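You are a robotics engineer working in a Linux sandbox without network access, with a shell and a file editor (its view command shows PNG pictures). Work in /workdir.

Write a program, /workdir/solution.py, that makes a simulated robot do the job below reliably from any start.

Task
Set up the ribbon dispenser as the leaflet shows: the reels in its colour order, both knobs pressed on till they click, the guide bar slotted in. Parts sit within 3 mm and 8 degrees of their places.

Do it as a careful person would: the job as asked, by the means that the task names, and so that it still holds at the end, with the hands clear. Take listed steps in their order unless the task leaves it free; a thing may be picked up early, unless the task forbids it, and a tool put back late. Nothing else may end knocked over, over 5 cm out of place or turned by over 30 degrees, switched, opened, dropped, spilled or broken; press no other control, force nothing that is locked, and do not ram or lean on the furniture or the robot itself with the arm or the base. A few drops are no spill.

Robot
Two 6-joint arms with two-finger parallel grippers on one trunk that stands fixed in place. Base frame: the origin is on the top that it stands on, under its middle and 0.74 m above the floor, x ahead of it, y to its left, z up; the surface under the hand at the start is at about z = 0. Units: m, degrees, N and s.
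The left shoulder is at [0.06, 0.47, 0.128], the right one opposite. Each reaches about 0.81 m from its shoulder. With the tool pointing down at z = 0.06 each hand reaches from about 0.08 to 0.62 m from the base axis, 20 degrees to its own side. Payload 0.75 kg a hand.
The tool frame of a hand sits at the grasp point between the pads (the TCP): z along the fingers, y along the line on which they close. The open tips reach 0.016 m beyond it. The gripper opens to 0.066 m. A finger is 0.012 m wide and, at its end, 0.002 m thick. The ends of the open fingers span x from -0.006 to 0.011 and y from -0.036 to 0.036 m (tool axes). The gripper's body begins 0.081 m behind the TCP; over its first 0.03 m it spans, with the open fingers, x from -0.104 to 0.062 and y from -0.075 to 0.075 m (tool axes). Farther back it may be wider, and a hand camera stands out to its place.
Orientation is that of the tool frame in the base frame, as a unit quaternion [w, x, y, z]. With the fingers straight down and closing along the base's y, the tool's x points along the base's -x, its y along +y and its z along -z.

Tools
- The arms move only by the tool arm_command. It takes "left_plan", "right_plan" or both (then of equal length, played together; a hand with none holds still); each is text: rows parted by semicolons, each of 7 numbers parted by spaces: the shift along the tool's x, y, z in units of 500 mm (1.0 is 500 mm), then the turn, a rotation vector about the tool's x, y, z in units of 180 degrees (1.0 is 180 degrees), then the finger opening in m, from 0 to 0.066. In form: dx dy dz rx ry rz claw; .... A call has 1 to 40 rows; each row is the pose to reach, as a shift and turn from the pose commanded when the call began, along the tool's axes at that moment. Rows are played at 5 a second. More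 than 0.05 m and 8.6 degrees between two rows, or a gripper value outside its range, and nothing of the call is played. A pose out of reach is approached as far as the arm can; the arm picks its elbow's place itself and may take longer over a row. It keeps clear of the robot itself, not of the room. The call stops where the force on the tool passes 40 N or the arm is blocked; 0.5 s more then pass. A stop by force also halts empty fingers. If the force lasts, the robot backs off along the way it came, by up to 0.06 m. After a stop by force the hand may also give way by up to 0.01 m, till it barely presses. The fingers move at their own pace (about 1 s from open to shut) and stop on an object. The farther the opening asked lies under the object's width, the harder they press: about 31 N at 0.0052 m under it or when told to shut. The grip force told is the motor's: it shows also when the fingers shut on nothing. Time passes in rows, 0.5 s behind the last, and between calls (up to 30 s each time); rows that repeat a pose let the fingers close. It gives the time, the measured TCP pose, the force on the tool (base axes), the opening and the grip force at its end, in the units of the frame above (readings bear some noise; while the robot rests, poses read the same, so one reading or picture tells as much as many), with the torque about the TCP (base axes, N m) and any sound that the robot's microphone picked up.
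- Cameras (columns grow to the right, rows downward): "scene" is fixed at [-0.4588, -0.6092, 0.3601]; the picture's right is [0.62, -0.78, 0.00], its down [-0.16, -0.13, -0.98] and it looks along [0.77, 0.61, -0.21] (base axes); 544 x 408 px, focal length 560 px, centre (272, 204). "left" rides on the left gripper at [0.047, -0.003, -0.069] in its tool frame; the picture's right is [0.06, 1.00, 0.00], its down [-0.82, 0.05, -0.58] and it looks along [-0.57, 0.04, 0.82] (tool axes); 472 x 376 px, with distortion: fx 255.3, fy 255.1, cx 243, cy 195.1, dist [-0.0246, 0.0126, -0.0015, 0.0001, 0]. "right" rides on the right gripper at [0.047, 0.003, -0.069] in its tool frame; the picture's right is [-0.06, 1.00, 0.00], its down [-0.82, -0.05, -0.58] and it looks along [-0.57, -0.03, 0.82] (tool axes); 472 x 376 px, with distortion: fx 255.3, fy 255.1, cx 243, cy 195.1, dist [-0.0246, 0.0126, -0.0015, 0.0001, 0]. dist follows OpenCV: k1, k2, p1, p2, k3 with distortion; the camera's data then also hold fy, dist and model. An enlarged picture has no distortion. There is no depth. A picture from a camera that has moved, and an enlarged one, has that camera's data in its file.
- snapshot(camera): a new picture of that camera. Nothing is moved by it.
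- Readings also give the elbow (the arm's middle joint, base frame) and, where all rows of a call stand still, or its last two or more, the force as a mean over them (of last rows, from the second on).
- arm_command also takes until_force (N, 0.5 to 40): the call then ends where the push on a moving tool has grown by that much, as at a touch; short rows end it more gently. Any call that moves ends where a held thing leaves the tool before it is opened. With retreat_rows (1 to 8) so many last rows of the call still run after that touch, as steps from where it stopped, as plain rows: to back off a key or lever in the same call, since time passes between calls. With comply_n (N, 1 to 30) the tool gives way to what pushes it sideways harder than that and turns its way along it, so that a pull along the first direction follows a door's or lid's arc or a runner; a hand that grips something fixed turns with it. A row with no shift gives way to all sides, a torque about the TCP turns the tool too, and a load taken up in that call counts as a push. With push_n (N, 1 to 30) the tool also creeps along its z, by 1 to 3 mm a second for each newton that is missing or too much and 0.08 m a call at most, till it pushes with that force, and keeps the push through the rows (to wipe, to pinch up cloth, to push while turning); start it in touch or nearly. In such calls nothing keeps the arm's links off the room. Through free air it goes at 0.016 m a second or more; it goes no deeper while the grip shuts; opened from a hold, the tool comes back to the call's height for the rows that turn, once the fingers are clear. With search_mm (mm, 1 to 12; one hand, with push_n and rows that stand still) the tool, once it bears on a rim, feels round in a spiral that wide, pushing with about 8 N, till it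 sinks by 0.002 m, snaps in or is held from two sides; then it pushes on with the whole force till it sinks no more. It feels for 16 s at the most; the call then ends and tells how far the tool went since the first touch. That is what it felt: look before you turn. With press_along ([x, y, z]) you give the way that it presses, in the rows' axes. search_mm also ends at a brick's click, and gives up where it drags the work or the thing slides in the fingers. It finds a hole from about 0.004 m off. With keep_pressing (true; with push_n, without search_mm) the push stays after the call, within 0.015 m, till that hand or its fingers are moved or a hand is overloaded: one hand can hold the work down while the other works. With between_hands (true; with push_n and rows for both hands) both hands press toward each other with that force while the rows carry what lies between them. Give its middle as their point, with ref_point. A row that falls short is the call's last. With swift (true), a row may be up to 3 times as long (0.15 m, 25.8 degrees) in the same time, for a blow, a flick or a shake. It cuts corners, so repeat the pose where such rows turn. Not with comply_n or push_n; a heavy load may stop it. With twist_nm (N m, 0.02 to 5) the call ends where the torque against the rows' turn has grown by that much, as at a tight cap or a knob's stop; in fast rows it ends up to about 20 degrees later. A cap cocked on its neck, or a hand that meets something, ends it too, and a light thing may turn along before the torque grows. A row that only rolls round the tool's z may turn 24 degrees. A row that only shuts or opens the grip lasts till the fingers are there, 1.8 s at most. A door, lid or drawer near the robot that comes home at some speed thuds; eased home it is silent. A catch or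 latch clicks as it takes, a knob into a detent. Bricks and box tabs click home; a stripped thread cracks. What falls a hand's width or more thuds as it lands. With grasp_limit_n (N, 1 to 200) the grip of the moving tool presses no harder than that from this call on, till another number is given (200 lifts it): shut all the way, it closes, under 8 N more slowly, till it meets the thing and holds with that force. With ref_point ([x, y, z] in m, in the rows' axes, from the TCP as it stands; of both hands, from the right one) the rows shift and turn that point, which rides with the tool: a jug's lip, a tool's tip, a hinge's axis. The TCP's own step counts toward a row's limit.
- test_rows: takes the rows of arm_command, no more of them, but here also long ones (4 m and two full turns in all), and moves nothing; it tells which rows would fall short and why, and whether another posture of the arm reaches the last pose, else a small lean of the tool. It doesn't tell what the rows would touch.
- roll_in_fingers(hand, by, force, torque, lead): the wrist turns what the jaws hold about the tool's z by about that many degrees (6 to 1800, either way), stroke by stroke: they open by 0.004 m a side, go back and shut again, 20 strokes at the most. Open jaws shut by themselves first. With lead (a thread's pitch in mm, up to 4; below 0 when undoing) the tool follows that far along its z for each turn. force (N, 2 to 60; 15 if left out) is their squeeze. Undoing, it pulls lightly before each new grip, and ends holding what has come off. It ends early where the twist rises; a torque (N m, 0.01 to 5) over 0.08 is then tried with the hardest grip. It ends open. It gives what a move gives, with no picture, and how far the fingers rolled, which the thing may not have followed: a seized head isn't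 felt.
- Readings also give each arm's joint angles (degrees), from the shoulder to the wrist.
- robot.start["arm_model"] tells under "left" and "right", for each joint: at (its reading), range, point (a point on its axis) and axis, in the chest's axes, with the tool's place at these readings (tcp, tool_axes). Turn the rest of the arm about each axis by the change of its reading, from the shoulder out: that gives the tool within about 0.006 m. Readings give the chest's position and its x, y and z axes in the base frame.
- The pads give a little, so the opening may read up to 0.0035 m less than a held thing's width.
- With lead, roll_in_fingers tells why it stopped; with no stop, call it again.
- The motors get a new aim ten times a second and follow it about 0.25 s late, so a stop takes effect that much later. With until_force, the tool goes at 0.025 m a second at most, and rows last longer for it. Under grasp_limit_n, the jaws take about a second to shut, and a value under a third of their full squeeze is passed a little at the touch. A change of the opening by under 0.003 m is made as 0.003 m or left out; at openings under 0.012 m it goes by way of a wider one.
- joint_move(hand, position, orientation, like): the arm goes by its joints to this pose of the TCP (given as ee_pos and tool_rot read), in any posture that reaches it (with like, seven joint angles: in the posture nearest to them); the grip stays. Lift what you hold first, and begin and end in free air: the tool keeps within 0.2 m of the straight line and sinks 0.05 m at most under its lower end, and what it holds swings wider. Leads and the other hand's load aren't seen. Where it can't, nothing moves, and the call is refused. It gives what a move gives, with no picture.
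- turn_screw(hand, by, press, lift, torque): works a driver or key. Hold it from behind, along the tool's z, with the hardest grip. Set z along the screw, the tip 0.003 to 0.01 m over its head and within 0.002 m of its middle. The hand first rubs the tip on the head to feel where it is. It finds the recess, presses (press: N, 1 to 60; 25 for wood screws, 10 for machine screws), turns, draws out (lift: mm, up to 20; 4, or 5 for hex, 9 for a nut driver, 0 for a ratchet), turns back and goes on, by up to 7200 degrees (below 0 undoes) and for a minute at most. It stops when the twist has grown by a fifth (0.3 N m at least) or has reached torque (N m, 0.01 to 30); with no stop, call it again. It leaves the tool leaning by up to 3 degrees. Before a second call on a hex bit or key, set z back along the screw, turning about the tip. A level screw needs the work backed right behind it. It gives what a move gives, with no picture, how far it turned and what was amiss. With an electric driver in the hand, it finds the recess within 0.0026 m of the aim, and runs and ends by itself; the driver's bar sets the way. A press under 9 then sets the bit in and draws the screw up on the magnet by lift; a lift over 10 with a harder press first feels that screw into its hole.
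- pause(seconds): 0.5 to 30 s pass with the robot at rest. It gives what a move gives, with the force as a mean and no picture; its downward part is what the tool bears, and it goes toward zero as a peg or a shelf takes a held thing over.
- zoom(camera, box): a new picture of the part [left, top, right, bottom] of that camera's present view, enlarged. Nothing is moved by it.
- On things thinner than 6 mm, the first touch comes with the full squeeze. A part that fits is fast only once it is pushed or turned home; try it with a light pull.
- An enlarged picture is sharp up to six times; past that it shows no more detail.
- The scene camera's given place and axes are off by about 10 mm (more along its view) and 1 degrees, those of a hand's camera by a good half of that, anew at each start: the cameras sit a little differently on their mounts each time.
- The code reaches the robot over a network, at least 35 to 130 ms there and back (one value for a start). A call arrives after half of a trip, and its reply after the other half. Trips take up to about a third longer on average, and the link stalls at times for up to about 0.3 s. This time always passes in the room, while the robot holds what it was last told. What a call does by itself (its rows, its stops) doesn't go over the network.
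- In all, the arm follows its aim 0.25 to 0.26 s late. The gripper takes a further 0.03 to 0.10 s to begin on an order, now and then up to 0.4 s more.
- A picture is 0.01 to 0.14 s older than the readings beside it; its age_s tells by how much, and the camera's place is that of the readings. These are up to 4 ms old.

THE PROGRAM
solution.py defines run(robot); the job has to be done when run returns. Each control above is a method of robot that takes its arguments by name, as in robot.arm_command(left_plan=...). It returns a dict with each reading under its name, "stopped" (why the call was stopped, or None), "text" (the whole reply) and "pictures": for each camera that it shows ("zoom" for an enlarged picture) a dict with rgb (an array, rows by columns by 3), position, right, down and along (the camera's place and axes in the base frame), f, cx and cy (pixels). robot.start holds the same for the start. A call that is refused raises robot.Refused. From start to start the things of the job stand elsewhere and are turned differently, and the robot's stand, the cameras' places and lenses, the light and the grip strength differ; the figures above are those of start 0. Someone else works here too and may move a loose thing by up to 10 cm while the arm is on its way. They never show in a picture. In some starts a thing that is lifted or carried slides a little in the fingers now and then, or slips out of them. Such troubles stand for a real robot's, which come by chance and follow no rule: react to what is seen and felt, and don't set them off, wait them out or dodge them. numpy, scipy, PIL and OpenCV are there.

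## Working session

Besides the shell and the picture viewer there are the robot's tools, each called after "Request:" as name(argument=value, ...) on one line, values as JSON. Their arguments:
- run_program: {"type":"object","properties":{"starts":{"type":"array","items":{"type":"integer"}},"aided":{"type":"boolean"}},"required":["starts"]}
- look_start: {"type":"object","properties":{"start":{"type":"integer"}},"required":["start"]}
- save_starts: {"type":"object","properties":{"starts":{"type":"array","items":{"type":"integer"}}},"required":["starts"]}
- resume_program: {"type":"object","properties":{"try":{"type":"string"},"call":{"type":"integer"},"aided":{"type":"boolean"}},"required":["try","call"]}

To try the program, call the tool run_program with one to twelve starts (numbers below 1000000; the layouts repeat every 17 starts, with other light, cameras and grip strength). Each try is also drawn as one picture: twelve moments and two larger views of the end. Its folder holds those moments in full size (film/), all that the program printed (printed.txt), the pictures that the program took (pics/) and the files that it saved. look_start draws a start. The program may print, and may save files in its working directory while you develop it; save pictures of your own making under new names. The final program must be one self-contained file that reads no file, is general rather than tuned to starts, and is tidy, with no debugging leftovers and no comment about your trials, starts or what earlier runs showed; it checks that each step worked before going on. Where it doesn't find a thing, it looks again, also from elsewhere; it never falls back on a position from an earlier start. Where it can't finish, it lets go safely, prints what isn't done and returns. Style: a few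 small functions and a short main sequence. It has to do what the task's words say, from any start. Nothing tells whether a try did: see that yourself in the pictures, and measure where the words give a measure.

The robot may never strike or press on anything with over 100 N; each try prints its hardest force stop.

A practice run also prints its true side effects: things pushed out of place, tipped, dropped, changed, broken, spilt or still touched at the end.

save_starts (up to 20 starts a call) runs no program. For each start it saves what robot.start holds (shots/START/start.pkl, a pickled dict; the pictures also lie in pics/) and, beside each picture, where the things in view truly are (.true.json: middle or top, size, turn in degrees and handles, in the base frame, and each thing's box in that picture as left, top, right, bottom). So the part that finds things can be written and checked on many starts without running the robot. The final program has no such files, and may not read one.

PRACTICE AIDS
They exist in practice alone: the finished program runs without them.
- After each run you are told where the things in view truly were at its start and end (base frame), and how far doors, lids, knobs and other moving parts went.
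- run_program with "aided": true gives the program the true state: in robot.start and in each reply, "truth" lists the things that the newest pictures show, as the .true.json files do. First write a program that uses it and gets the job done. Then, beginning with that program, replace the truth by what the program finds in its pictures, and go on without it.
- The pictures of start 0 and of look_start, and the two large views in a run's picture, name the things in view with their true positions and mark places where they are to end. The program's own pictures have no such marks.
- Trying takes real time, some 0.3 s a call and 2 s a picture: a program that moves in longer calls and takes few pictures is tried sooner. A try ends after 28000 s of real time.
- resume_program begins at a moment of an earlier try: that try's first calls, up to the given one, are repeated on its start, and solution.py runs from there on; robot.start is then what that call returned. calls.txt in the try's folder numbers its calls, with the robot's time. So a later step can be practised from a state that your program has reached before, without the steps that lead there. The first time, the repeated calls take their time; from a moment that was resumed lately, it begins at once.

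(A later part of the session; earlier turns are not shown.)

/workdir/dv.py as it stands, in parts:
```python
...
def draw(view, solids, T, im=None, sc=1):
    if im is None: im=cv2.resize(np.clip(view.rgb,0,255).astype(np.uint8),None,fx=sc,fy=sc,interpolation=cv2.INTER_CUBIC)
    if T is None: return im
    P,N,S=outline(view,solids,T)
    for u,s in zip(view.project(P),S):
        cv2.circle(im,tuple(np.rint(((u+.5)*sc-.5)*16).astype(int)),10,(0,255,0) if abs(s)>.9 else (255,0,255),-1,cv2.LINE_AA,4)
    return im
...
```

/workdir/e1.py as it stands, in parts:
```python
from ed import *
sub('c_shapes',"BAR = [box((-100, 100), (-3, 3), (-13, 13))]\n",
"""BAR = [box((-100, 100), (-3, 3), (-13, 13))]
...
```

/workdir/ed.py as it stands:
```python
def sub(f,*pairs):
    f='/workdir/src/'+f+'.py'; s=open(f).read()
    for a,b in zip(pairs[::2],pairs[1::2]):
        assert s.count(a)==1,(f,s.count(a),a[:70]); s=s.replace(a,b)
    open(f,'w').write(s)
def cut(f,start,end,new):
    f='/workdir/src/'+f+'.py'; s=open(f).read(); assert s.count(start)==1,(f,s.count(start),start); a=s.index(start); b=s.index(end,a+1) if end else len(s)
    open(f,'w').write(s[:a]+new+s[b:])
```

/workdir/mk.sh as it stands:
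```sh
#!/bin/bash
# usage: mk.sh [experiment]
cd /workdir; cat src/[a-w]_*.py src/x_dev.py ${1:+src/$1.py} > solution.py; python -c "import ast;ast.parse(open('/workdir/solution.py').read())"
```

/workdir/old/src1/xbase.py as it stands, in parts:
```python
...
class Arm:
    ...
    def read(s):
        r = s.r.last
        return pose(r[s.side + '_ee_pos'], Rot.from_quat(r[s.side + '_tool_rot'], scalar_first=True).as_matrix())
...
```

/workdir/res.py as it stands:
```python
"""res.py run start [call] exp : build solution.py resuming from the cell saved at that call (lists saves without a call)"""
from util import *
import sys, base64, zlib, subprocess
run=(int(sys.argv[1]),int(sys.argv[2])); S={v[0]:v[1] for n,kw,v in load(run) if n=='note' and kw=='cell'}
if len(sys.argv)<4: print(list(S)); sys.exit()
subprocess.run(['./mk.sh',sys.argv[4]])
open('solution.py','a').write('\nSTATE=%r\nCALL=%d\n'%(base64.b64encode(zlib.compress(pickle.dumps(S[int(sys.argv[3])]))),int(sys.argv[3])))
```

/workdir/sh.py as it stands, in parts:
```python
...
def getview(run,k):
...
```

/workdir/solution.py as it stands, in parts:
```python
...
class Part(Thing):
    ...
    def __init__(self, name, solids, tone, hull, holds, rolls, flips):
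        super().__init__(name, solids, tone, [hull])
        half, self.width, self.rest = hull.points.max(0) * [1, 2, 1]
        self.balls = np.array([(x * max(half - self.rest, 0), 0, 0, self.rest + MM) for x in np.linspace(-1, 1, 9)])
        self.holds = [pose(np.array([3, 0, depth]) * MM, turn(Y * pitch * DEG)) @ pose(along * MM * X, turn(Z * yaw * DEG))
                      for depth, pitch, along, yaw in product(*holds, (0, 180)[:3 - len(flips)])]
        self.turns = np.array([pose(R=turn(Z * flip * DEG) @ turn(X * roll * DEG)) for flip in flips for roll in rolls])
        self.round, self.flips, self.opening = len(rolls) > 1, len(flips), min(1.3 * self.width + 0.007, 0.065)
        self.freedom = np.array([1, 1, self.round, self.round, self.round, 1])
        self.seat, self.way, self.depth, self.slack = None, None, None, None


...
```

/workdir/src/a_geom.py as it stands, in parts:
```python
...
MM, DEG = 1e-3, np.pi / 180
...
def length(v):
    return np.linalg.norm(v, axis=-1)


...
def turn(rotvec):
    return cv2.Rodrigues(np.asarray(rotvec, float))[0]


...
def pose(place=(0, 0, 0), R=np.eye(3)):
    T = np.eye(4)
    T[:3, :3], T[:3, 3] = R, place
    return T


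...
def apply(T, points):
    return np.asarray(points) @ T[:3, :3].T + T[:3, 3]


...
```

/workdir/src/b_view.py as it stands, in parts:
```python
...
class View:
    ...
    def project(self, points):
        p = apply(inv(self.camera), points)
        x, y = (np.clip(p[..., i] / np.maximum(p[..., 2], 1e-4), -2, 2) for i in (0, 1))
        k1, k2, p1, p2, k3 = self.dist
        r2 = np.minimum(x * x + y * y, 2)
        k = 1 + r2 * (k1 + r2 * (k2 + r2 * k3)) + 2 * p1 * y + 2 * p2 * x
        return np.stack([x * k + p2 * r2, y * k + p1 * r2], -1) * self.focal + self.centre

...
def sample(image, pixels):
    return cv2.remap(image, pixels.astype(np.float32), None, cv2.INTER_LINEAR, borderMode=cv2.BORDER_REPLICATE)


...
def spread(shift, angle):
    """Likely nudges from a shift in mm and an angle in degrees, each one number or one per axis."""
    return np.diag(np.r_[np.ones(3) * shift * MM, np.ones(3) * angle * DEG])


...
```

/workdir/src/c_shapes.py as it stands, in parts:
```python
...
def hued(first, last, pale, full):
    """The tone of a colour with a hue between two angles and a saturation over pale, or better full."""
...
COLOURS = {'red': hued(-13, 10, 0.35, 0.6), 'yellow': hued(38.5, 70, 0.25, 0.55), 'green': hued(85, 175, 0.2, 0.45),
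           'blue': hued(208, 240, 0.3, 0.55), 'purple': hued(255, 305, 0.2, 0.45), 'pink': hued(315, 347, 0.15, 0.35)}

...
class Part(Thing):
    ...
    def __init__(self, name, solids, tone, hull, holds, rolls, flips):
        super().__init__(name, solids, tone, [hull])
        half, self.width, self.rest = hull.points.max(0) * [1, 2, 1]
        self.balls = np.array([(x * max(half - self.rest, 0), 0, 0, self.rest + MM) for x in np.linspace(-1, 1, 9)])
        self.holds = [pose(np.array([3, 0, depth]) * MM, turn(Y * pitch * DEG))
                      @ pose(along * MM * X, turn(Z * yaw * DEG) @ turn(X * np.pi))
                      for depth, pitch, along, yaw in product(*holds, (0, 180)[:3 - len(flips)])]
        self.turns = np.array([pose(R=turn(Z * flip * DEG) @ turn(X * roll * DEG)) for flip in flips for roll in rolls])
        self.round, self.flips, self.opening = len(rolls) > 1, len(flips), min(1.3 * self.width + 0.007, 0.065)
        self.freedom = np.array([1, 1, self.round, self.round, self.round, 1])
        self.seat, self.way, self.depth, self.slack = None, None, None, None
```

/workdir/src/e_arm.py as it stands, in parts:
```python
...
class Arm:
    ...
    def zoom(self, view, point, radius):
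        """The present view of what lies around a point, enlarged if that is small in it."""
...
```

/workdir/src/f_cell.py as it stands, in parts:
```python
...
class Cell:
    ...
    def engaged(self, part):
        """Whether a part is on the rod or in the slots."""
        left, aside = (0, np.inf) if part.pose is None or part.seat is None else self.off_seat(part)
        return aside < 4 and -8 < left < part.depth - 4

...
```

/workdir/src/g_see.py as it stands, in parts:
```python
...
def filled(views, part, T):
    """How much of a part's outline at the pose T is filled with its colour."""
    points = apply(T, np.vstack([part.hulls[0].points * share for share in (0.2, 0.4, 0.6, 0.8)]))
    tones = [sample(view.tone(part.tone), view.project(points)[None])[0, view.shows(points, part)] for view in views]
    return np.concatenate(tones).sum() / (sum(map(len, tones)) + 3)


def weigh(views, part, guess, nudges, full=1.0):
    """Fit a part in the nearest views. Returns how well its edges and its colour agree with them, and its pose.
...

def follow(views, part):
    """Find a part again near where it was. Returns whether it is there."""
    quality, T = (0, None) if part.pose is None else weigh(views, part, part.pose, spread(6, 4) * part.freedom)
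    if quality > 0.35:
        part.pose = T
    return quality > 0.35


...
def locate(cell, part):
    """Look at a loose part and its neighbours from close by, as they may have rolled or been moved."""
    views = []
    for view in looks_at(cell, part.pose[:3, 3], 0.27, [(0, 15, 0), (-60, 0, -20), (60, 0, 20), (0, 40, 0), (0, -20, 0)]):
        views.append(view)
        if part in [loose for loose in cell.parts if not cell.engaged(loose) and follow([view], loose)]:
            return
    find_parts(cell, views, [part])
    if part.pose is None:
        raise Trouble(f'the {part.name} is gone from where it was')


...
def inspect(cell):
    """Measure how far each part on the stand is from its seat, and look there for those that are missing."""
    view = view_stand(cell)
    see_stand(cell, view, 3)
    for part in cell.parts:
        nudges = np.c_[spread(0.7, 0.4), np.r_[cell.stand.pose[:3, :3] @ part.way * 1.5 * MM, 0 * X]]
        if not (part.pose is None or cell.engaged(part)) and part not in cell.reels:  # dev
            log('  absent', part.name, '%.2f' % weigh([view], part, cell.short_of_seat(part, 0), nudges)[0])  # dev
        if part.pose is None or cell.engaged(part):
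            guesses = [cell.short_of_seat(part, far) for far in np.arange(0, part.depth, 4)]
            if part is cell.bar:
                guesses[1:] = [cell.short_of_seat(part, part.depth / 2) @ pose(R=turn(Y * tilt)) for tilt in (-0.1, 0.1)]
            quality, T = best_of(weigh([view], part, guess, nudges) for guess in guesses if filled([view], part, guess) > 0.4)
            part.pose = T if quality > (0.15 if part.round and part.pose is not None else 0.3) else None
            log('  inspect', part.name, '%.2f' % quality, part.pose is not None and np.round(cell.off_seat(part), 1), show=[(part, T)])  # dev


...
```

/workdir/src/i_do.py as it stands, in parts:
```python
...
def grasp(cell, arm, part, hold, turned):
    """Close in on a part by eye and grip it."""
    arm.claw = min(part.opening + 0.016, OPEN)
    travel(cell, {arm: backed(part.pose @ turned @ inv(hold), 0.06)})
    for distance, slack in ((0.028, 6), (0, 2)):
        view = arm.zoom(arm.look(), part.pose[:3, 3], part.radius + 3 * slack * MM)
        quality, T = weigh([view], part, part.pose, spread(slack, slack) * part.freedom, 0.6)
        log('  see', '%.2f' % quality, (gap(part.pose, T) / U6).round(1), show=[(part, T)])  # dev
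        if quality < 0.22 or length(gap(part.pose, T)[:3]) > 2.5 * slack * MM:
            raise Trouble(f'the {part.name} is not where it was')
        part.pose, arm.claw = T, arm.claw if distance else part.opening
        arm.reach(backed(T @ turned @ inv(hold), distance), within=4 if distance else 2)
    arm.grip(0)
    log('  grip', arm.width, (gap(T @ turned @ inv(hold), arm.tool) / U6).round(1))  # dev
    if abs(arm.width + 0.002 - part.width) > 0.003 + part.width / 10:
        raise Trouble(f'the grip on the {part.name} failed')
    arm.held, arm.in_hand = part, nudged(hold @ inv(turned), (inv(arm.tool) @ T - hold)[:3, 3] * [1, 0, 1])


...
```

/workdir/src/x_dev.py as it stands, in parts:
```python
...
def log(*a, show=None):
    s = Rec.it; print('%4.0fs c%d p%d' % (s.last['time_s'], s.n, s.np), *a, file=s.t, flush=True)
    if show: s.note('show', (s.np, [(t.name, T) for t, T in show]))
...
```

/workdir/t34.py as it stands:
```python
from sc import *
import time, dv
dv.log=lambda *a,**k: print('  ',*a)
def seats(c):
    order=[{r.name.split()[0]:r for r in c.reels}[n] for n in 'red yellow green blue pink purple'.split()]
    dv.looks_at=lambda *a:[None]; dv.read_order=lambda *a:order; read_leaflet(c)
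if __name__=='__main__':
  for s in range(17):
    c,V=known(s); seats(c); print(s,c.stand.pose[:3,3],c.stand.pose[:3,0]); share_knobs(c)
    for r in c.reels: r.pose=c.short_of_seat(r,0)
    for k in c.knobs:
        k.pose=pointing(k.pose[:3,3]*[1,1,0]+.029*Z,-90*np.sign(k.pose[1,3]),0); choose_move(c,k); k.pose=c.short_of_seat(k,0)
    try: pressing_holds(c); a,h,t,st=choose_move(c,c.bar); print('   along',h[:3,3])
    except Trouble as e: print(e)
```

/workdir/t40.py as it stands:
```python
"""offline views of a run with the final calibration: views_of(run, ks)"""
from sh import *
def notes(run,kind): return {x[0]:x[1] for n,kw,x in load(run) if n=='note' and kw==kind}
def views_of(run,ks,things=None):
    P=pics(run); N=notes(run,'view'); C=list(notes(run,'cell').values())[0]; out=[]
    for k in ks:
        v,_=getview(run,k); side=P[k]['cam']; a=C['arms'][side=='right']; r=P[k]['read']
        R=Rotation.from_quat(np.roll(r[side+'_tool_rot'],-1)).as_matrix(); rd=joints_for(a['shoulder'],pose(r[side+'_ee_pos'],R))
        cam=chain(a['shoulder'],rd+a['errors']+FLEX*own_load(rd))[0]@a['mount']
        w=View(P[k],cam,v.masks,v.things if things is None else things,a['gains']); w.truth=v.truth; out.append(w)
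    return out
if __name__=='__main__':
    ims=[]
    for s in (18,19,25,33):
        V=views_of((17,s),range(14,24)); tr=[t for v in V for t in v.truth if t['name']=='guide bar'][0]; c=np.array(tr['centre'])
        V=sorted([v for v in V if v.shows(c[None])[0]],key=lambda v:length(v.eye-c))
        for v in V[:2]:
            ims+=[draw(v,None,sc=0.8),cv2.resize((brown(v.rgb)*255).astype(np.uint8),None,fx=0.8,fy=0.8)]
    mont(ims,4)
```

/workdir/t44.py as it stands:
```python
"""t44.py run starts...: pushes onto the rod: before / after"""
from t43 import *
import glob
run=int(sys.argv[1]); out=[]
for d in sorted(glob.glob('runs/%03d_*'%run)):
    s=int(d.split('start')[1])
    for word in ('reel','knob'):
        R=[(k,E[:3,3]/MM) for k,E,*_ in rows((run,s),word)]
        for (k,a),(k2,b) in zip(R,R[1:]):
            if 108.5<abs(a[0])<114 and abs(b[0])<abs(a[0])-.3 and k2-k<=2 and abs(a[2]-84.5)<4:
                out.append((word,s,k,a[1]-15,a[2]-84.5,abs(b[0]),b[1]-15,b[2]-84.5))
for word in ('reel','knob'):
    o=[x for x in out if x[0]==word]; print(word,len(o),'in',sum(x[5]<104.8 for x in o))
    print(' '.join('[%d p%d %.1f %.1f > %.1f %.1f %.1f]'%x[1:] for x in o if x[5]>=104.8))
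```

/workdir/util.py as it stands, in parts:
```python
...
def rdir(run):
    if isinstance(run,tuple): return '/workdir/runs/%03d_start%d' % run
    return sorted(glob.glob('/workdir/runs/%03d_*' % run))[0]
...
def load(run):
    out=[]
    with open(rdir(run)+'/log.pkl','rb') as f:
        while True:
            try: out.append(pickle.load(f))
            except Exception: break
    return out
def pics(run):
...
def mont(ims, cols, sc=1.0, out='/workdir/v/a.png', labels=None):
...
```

```bash
cd /workdir && python - <<'E'
from ed import *
sub('c_shapes',"""        self.holds = [pose(np.array([3, 0, depth]) * MM, turn(Y * pitch * DEG)) @ pose(along * MM * X, turn(Z * yaw * DEG))
""","""        self.holds = [pose(np.array([3, 0, depth]) * MM, turn(Y * pitch * DEG))
                      @ pose(along * MM * X, turn(Z * yaw * DEG) @ turn(X * np.pi))
""")
E
timeout 500 python t34.py 2>&1 | grep -i 'bar\|Error\|no ' | head -40; head -24 runs/018_start39/log.txt | cut -c1-140; python res.py 18 35; grep -n 'inspect pink' runs/018_start44/log.txt | cut -c1-80 | tail -14
```

```text
   move guide bar right cost 3.6 pitch 0 False
   move guide bar right cost 4.5 pitch 0 [ 0.14  -0.     0.013]
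   move guide bar right cost 2.4 pitch 0 False
   move guide bar right cost 5.1 pitch -10 [0.1   0.08  0.013]
   move guide bar right cost 4.2 pitch 0 [ 0.14  -0.     0.013]
   move guide bar right cost 1.9 pitch 0 False
   move guide bar right cost 4.9 pitch -10 [0.1   0.08  0.013]
   move guide bar right cost 3.0 pitch 0 False
   move guide bar right cost 3.5 pitch 0 False
   move guide bar right cost 3.8 pitch -10 [0.14  0.04  0.013]
   move guide bar right cost 4.8 pitch -10 [0.1   0.08  0.013]
   move guide bar right cost 4.1 pitch 0 False
   move guide bar right cost 2.4 pitch 0 False
   move guide bar right cost 2.8 pitch 0 False
   move guide bar right cost 3.0 pitch 0 False
   move guide bar right cost 2.6 pitch 0 False
   move guide bar right cost 2.7 pitch 0 False
  12s c7 p2 RESYNC left [-0.2  1.3 -2.1 -0.1  1.1 -0.1]
  65s c37 p14 calibration 12 0.13
  72s c39 p14 RESYNC left [ 0.3  1.5 -2.  -0.1  1.  -0.5]
  84s c55 p24 calibration 24 0.18
  84s c55 p24 found red reel 0.39 [0.378 0.294 0.041 0.9   0.435 0.027]
  84s c55 p24 found yellow reel 0.48 [ 0.392 -0.288  0.038  0.999 -0.016  0.042]
  84s c55 p24 found green reel 0.33 [ 0.291  0.393  0.043  0.578  0.816 -0.03 ]
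  84s c55 p24 found blue reel 0.36 [ 0.338 -0.406  0.039  0.04   0.997 -0.073]
  84s c55 p24 found purple reel 0.29 [ 0.307 -0.317  0.04  -0.999 -0.035  0.001]
  84s c55 p24 found pink reel 0.42 [ 0.414  0.22   0.042  0.944 -0.328  0.032]
  84s c55 p24 found guide bar 0.51 [ 0.218 -0.29   0.029  0.04   0.999  0.002]
  84s c55 p24 found knob 0.67 [ 0.302  0.226  0.03   0.078  0.996 -0.051]
  84s c55 p24 found knob 0.69 [ 0.276 -0.223  0.029  0.043  0.996  0.081]
 121s c58 p25 SAVE
 126s c61 p26 move green reel left cost 5.1 pitch -20 False
 131s c64 p28   see 0.59 [-3.8  0.5 19.  -0.8  0.5 -0.2]
 131s c64 p28 TROUBLE the green reel is not where it was
 161s c89 p40   stand 0.60 [ 1.   0.8 -1.1  0.2 -0.3 -0. ]
 161s c89 p40   absent knob 0.00
 161s c89 p40   absent knob 0.01
 161s c89 p40   absent guide bar 0.02
 161s c89 p40 found green reel 0.36 [ 0.29   0.393  0.043  0.571  0.82  -0.036]
 161s c89 p40 found purple reel 0.28 [ 0.307 -0.317  0.04   1.     0.028  0.002]
 176s c92 p41 move green reel left cost 4.6 pitch -20 False
[52, 98, 135, 170, 223, 262, 353, 399, 452, 473]
321: 540s c412 p210   inspect pink reel 0.31 [-0.5  0.9]
372: 587s c462 p239   inspect pink reel 0.39 [-0.6  0.8]
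412: 634s c506 p262   inspect pink reel 0.27 [-0.5  1. ]
442: 698s c552 p275   inspect pink reel 0.34 [-0.5  0.8]
453: 730s c578 p288   inspect pink reel 0.10 False
465: 780s c616 p310   inspect pink reel 0.30 False
477: 837s c655 p332   inspect pink reel 0.37 [-0.6  0.8]
488: 872s c682 p345   inspect pink reel 0.38 [-0.5  1. ]
499: 903s c708 p358   inspect pink reel 0.32 [-0.5  0.9]
510: 934s c734 p371   inspect pink reel 0.37 [-0.6  1. ]
521: 965s c760 p384   inspect pink reel 0.30 [-0.7  1. ]
532: 997s c786 p397   inspect pink reel 0.41 [-0.6  0.8]
543:1028s c812 p410   inspect pink reel 0.41 [-0.6  0.8]
554:1058s c838 p423   inspect pink reel 0.39 [-0.5  0.9]
```

```bash
cd /workdir && python - <<'E' 2>&1 | head
from sh import *
ims=[]
for run,k in (((18,39),26),((18,39),27),((18,39),28),((18,44),275),((18,44),288),((18,44),310)):
    v,S=getview(run,k); im=draw(v,None)
    if k==26: S=[(t,t.pose) for t in getview(run,27)[0].things if 'reel' in t.name and t.pose is not None]
    for t,T in S:
        if run[1]==39 or 'pink' in t.name: draw(v,t,T,im)
    ims.append(im)
mont(ims,3)
E
grep -h '  see' runs/018_start*/log.txt | tr -d '[]' | awk '{d=sqrt($6*$6+$7*$7+$8*$8); if (d>5) printf "%s:%.0f ", $5,d}'; grep -B3 'purple reel is not' runs/018_start48/log.txt | cut -c1-120
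```

```text
0.65:8 0.60:5 0.62:9 0.65:5 0.65:12 0.65:6 0.62:6 0.62:6 0.69:6 0.57:12 0.57:13 0.57:7 0.59:19 0.55:18 0.54:17 0.52:18 0.52:18 0.56:18 0.57:18 0.55:17 0.47:18 0.28:13 0.53:6 0.55:17 0.56:18 0.67:8 0.64:11 0.59:11 0.70:5 0.67:10 0.65:10 0.66:6 0.67:9 0.66:10 0.68:6 0.59:13 0.66:9 0.64:9 0.65:9 0.66:7 0.62:8 0.18:10 0.64:12 0.64:5 0.64:5 0.66:8  367s c266 p134 found purple reel 0.50 [ 0.404  0.115  0.035  0.964 -0.267  0.005]
 367s c266 p134 move purple reel left cost 1.0 pitch 20 False
 375s c270 p136   see 0.18 [ -3.8   6.   -6.8   0.4   1.2 -12. ]
 375s c270 p136 TROUBLE the purple reel is not where it was
```

View /workdir/v/a.png

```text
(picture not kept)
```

```bash
cd /workdir
cat > t48.py <<'E'
from t40 import *
import glob,re
run=int(sys.argv[1])
for d in sorted(glob.glob('runs/%03d_*'%run)):
    s=int(d.split('start')[1]); P=pics((run,s)); N=notes((run,s),'view'); S={x[0]:x[1] for n,kw,x in load((run,s)) if n=='note' and kw=='show'}
    ks=[int(m) for m in re.findall(r'p(\d+) +see',open(d+'/log.txt').read())]; out=[]
    for k in ks:
        nm,T=S[k][0]; G=min([G for n,G in N[k]['things'] if n==nm and G is not None],key=lambda G:length((G-T)[:3,3]))
        tr=[t for t in P[k]['truth']+P[k-1]['truth'] if t['name'].endswith(nm.split()[-1])]
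        if not tr: continue
        c=min((np.array(t['centre']) for t in tr),key=lambda c:length(c-T[:3,3]))
        first=k-2 not in ks and k-1 not in ks
        out.append(('| %s %.0f>'%(nm[0],(G[2,3]-c[2])/MM) if first else '>')+'%.0f'%((T[2,3]-c[2])/MM))
    print(s,''.join(out))
E
python t48.py 18 2>&1 | head -20
```

```text
35 | g -9>-1>-1| b -2>1>1| y -5>0>0| p 1>2>2| r -9>0>0| p 1>1>1| p 2>1>1| p -2>2>2| k -1>-1>-0| k -2>-2>-3
36 | g -2>-2>-2| b -4>1>1| y -11>1>2| p -5>-1>-1| p -4>-1>-1| r -2>-1>-0| p -4>2>2| k 0>-1>-0| k 1>-0>0
37 | g -7>-1>-1| b -2>1>1| y -4>1>1| p -6>-0>-0| r 1>-0>-0| r -6>-0>0| p -0>1>2| p -2>0>0| k 0>-0>1| k -1>-1>-0
38 | g -1>0>-0| g -13>-2>-1| b 1>2>2| b -5>-2>-1| y -12>1>1| p 2>1>1| r -3>-1>-1| r -8>-1>-1| p 2>1>1| p -5>-2>-1| k -1>-1>-0| k -1>-1>-1
39 | g -19>-1| g -19>-1| g -18>-2| g -19>-2| g -18>-1| g -19>-1| g -19>-1| g -18>-1| g -18>-1| g -20>-8>-2| g -18>-2| g -19>-2
43 | g -6>1>0| b -2>-0>1| y 1>0>0| y -2>1>1| p -2>1>1| p -4>1>1| r -10>0>1| p -12>-1>-0| k -1>-0>0| k -1>-1>-0
44 | g -1>-0>0| g -5>0>0| b -10>-0>-0| b -10>-0>0| y -2>0>-1| p 7>2>2| r -7>1>1| p -2>-1>-1| p -9>0>0| k -0>-0>0| k -0>-1>0
46 | g -5>1>1| b -14>-1>-2| b -9>-0>0| y -2>-1>-1| p -2>0>1| r 0>0>1| r -3>1>1| p -9>1>1| k -1>-2>-1| k -0>-1>-0
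48 | g -5>-3>-3| b -8>1>1| y -6>1>1| y -4>3>4| p -5>-2>-2| r -1>2>2| p 9>2| p -1>0>1| k -5>-2>-2| k 0>0>1
49 | g -11>-0>-0| b -3>0>1| y 1>2>2| p 0>0>0| r 0>1>1| r -3>0>1| p -8>0>0| k -0>-1>-0| k -0>-1>0
```

```bash
cd /workdir && cat > t49.py <<'E'
from t40 import *
import glob,re
for d in sorted(glob.glob('runs/01[78]_*')):
    run=(int(d[5:8]),int(d.split('start')[1])); ks=[int(m) for m in re.findall(r'p(\d+) +inspect purple',open(d+'/log.txt').read())]
    if not ks: continue
    v,S=getview(run,288 if run==(18,44) else ks[0]); out=[]
    for t,T in sorted(S,key=lambda x:x[0].name):
        if 'reel' in t.name:
            p=apply(T,np.vstack([t.hulls[0].points*k for k in (.2,.4,.6)])); h=cv2.cvtColor(sample(v.rgb,v.project(p)[None]),cv2.COLOR_RGB2HSV)[0]; h[:,0]=(h[:,0]+8)%360-8 if 'red' in t.name else h[:,0]
            out.append('%s %3.0f %.2f %3.0f'%(t.name[:2],*np.median(h,0)))
    print(run[1],*out,sep=' | ')
E
python t49.py 2>&1 | head -24
```

```text
18 | bl 219 0.80 112 | gr 139 0.76  75 | pi 338 0.48 157 | pu 278 0.68 105 | re   1 0.89 121 | ye  44 0.91 152
19 | bl 219 0.74 192 | gr 146 0.69 105 | pi 333 0.36 251 | pu 272 0.37 216 | re  -6 0.83 192 | ye  43 0.82 209
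20 | bl 215 0.88  98 | gr 149 0.83  67 | pi 338 0.51 142 | pu 275 0.61  97 | re  -0 0.86 159 | ye  43 0.87 171
23 | bl 217 0.90  87 | gr 142 0.82  62 | pi 339 0.54 126 | pu 277 0.63  91 | re  -5 0.87 149 | ye  44 0.90 162
24 | bl 218 0.75 201 | gr 144 0.63 143 | pi 336 0.40 256 | pu 272 0.58 180 | re  -4 0.71 236 | ye  42 0.65 256
25 | bl 220 0.73 206 | gr 147 0.65 131 | pi 335 0.35 225 | pu 270 0.56 190 | re  -6 0.65 204 | ye  40 0.59 223
26 | bl 220 0.69 249 | gr 145 0.65 153 | pi 330 0.29 253 | pu 269 0.32 239 | re  -3 0.84 181 | ye  43 0.74 252
28 | bl 218 0.76 200 | gr 146 0.65 138 | pi 338 0.40 242 | pu 272 0.59 182 | re  -4 0.74 219 | ye  40 0.62 241
30 | bl 217 0.79 196 | gr 150 0.76 127 | pi 337 0.41 256 | pu 271 0.57 185 | re   3 0.85 206 | ye  42 0.77 248
33 | bl 220 0.71 184 | gr 143 0.62 125 | pi 335 0.34 206 | pu 272 0.55 165 | re  -3 0.64 192 | ye  39 0.50 205
35 | bl 218 0.75 138 | gr 143 0.69  96 | pi 339 0.46 199 | pu 276 0.59 130 | re  -3 0.82 160 | ye  42 0.84 193
36 | bl 218 0.77 161 | gr 144 0.74  85 | pi 337 0.40 233 | pu 271 0.38 189 | re  -5 0.84 171 | ye  43 0.84 180
37 | bl 219 0.75 130 | gr 141 0.69  83 | pi 338 0.46 185 | pu 276 0.63 122 | re  -3 0.83 136 | ye  43 0.85 171
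38 | bl 220 0.75 138 | gr 100 0.54  99 | pi 338 0.47 193 | pu 275 0.67 116 | re  31 0.46 149 | ye  42 0.48 163
43 | bl 220 0.70 246 | gr 145 0.67 151 | pi 324 0.26 250 | pu 271 0.39 233 | re  -4 0.86 185 | ye  46 0.80 250
44 | bl 211 0.59 248 | gr 146 0.58 228 | pi 274 0.40 223 | pu 273 0.50 225 | re  -5 0.43 274 | ye  47 0.33 274
46 | bl 218 0.77 179 | gr 146 0.68 123 | pi 336 0.42 231 | pu 272 0.61 160 | re  -4 0.78 201 | ye  42 0.72 234
48 | bl 219 0.76 193 | gr 147 0.78 122 | pi 335 0.39 243 | pu 272 0.47 182 | re  -6 0.88 193 | ye  44 0.81 236
49 | bl 218 0.77 150 | gr 145 0.66 126 | pi 338 0.45 200 | pu 274 0.59 153 | re  -5 0.50 232 | ye  41 0.64 249
```

```bash
cd /workdir && python - <<'E' 2>&1 | head -20
from ed import *
sub('c_shapes',"hued(208, 240","hued(205, 240","hued(255, 305","hued(255, 291","hued(315, 347","hued(296, 347")
sub('g_see','''def follow(views, part):
    """Find a part again near where it was. Returns whether it is there."""
    quality, T = (0, None) if part.pose is None else weigh(views, part, part.pose, spread(6, 4) * part.freedom)
''','''def follow(views, part, rise=0):
    """Find a part again near where it was, about rise mm higher or lower. Returns whether it is there."""
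    if part.pose is None:
        return False
    quality, T = weigh(views, part, part.pose, spread((6, 6, rise), 4) * part.freedom, 0.75)
''',
"""        if part in [loose for loose in cell.parts if not cell.engaged(loose) and follow([view], loose)]:
            return
""","""        seen = [loose for loose in cell.parts if not cell.engaged(loose) and follow([view], loose)]
        if follow([view.arm.zoom(view, part.pose[:3, 3], part.radius + 0.018)], part, 5) or part in seen:
            return
""",
"weigh([view], part, guess, nudges) for guess in guesses if filled([view], part, guess) > 0.4)",
"weigh([view], part, guess, nudges, 0.75) for guess in guesses if filled([view], part, guess) > 0.3)")
sub('i_do',"> 2.5 * slack * MM","> 4 * slack * MM")
from sh import *
import re
ims=[]
for s in (38,36,43,46,48,49):
    run=(18,s); k=[int(m) for m in re.findall(r'p(\d+) +inspect purple',open(rdir(run)+'/log.txt').read())][0 if s==38 else 2]
    v,S=getview(run,k); im=draw(v,None,sc=.8)
    for t,T in S: draw(v,t,T,im,.8)
    ims.append(im)
mont(ims,3)
E
python t44.py 18 | head; grep -h "rock" runs/018*/log.txt | wc -l
```

```text
reel 53 in 51
[35 p165 -0.2 0.7 > 106.6 -1.3 0.1] [44 p76 0.1 0.2 > 106.1 1.2 0.3]
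knob 17 in 10
[35 p188 0.4 1.0 > 107.0 0.7 0.5] [36 p237 0.6 0.8 > 107.8 1.3 1.0] [37 p188 -0.2 1.0 > 107.3 1.6 1.6] [37 p213 0.3 0.3 > 106.0 0.1 -0.4] [43 p207 0.3 -0.3 > 106.6 1.1 -0.1] [44 p229 0.3 0.6 > 107.5 2.2 -0.7] [46 p217 -1.1 -0.2 > 107.9 -1.3 -0.1]
13
```

View /workdir/v/a.png

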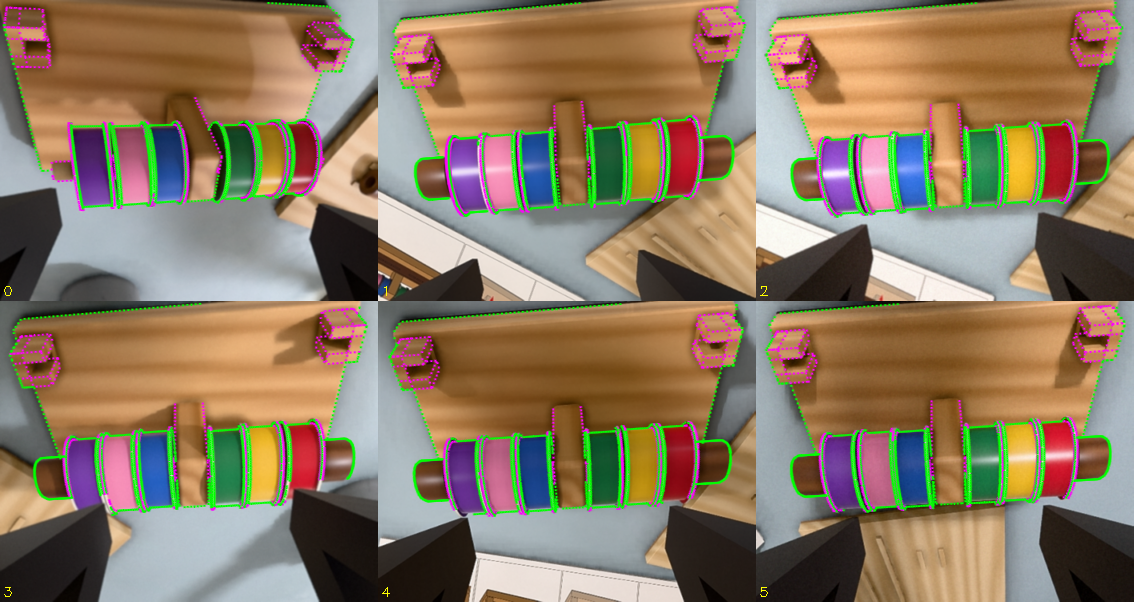

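```bash
cd /workdir && ls runs/018_start35; python res.py 18 35 473 ""
```

```text
calls.txt
film
film.png
log.pkl
log.txt
pics
printed.txt
solution.py
```

Request:
resume_program(try="018_start35", call=473, aided=true)

```text
start 35: the program ran to its end; ended at 776 s after 93 calls; force stops 0; side effects: none; picture: runs/019_start35/film.png
truly, at the start (base frame, m): dispenser stand middle [0.296, 0.065, 0.051], turned 174.0 degrees; ribbon reel middle [0.39, 0.402, 0.042], turned -51.0 degrees; ribbon reel middle [0.243, -0.304, 0.042], turned -34.0 degrees; ribbon reel middle [0.25, 0.406, 0.042], turned -180.0 degrees; ribbon reel middle [0.253, -0.137, 0.042], turned 65.0 degrees; ribbon reel middle [0.428, 0.295, 0.011], turned -115.0 degrees; ribbon reel middle [0.411, -0.146, 0.021], turned -170.0 degrees; guide bar middle [0.195, -0.27, 0.028], turned -90.0 degrees; end knob middle [0.24, 0.256, 0.029], turned -11.0 degrees; end knob middle [0.25, -0.201, 0.029], turned 180.0 degrees; reel and bar board middle [0.275, -0.27, 0.013], turned -90.0 degrees; ribbon dispenser leaflet middle [0.529, -0.006, 0.133], turned -90.0 degrees; reel board middle [0.277, 0.32, 0.01], turned -101.0 degrees
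truly, at the end (base frame, m): dispenser stand middle [0.294, 0.061, 0.051], turned 175.0 degrees; ribbon reel middle [0.361, 0.04, 0.083], turned -5.0 degrees; ribbon reel middle [0.339, 0.041, 0.083], turned -5.0 degrees; ribbon reel middle [0.316, 0.044, 0.083], turned 175.0 degrees; ribbon reel middle [0.27, 0.048, 0.083], turned -5.0 degrees; ribbon reel middle [0.246, 0.05, 0.083], turned -5.0 degrees; ribbon reel middle [0.222, 0.052, 0.083], turned 175.0 degrees; guide bar middle [0.298, 0.104, 0.045], turned -5.0 degrees; end knob middle [0.198, 0.054, 0.084], turned 85.0 degrees; end knob middle [0.386, 0.037, 0.084], turned 85.0 degrees; reel board middle [0.274, 0.321, 0.01], turned -102.0 degrees; reel and bar board middle [0.274, -0.27, 0.013], turned -90.0 degrees
The dispenser is set up.
```

```bash
cd /workdir; grep -v 'miss\|reel' runs/019_start35/log.txt | cut -c1-130 | head -70; python - <<'E' | head
from sh import *
import re
run=(19,35); ks=sorted({int(m) for m in re.findall(r'p(\d+) +(?:see|hold|inspect)',open(rdir(run)+'/log.txt').read())}); ks=sorted(ks+[int(m)+1 for m in re.findall(r'p(\d+) +rock',open(rdir(run)+'/log.txt').read())]); ims=[]
for k in ks:
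    v,S=getview(run,k); im=draw(v,None,sc=.7)
    for t,T in S: draw(v,t,T,im,.7)
    ims.append(im)
mont(ims,4,labels=ks)
E
```

```text
 659s c12 p0 move guide bar right cost 4.2 pitch -10 [0.1   0.08  0.013]
 663s c14 p1   see 0.91 [-0.3 -2.2  0.  -0.  -0.  -0. ]
 664s c16 p2   see 0.93 [0.2 0.  0.  0.  0.  0.1]
 667s c18 p2   grip 0.0048 [-0.6 -0.6 -1.6 -0.1  0.1 -0.1]
 669s c20 p3   hold 0.98 [ 0. -0. -0. -0.  0. -0.]
 673s c22 p4   hold 0.95 [ 0.  0. -0. -0.  0.  0.]
 685s c29 p5 move guide bar left cost 1.3 pitch 0 False
 688s c31 p6   see 0.67 [ 0.2  1.   0.   0.  -0.   0.1]
 690s c33 p7   see 0.57 [ 0.   0.7  0.   0.  -0.   0. ]
 692s c35 p7   grip 0.0048 [ 0.1  0.1 -0.3  0.   0.2  0.1]
 694s c37 p8   hold 0.60 [ 0.  0.  0. -0.  0.  0.]
 698s c39 p9   hold 0.89 [-0.  0. -0.  0.  0. -0.]
 698s c39 p9   stand 0.79 [-0.   1.4  0.7  0.2  0.  -0.1]
 698s c39 p9   off [89.1  2.1]
 700s c41 p10   hold 0.67 [ 0.  0. -0. -0.  0.  0.]
 700s c41 p10   stand 0.75 [-0.1 -0.  -0.3  0.3 -0.  -0.1]
 700s c41 p10   off [34.5  1.2]
 703s c44 p11   hold 0.68 [ 0.  0. -0.  0. -0. -0.]
 703s c44 p11   stand 0.69 [ 0.1  0.2 -0.2  0.   0.   0.1]
 703s c44 p11   off [22.8  1.3]
 704s c46 p12   hold 0.73 [ 0.  0.  0. -0.  0. -0.]
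 704s c46 p12   stand 0.62 [-0.2  0.7 -0.2  0.3  0.   0.1]
 704s c46 p12   off [34.3  0. ]
 706s c49 p13   hold 0.69 [ 0.  0.  0. -0.  0. -0.]
 706s c49 p13   stand 0.62 [ 0.3 -0.5  0.2  0.  -0.  -0. ]
 706s c49 p13   off [22.4  0.8]
 713s c51 p13   rock 11 [12.7  3.2] [3.8, -7.5, 1.4]
 719s c54 p14   rock -4 [12.3  2.8] [-0.4, 1.0, 15.7]
 726s c60 p17   stand 0.57 [ 0.2 -1.8 -0.3 -0.8  0.  -0.1]
 726s c60 p17   inspect knob 0.69 [-0.3  0.3]
 726s c60 p17   inspect knob 0.76 [0.  0.5]
 726s c60 p17   inspect guide bar 0.60 [19.   0.9]
 726s c60 p17 SAVE
 731s c62 p18 move guide bar left cost 2.5 pitch 0 False
 735s c64 p19   see 0.59 [ 0.3  2.5  0.   0.  -0.  -0.2]
 736s c66 p20   see 0.67 [ 0.4 -0.2  0.  -0.   0.   0.2]
 739s c68 p20   grip 0.0048 [-0.1  0.1 -0.4  0.   0.1 -0.3]
 741s c70 p21   hold 0.81 [-0.  0. -0.  0. -0. -0.]
 743s c72 p22   hold 0.90 [ 0. -0. -0. -0. -0. -0.]
 743s c72 p22   stand 0.81 [ 0.1  1.1  0.3  0.5  0.  -0.1]
 743s c72 p22   off [88.6  1.2]
 745s c74 p23   hold 0.75 [ 0. -0. -0. -0.  0.  0.]
 745s c74 p23   stand 0.62 [-0.2  0.4  0.3  0.3 -0.1  0.1]
 745s c74 p23   off [33.6  0.5]
 747s c77 p24   hold 0.73 [ 0. -0.  0.  0. -0.  0.]
 747s c77 p24   stand 0.61 [ 0.   0.  -0.1  0.1 -0.   0.1]
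 747s c77 p24   off [23.3  0.7]
 754s c79 p24   rock 11 [11.8  0.6] [6.4, -8.7, -1.8]
 760s c82 p25   rock -4 [-0.7  1.2] [6.5, -8.5, 1.4]
 767s c88 p28   stand 0.58 [ 0.4 -2.3 -0.5 -1.  -0.1 -0.1]
 767s c88 p28   inspect knob 0.69 [-0.2  0.5]
 767s c88 p28   inspect knob 0.75 [-0.   0.5]
 767s c88 p28   inspect guide bar 0.63 [0.7 0.2]
 767s c88 p28 SAVE
```

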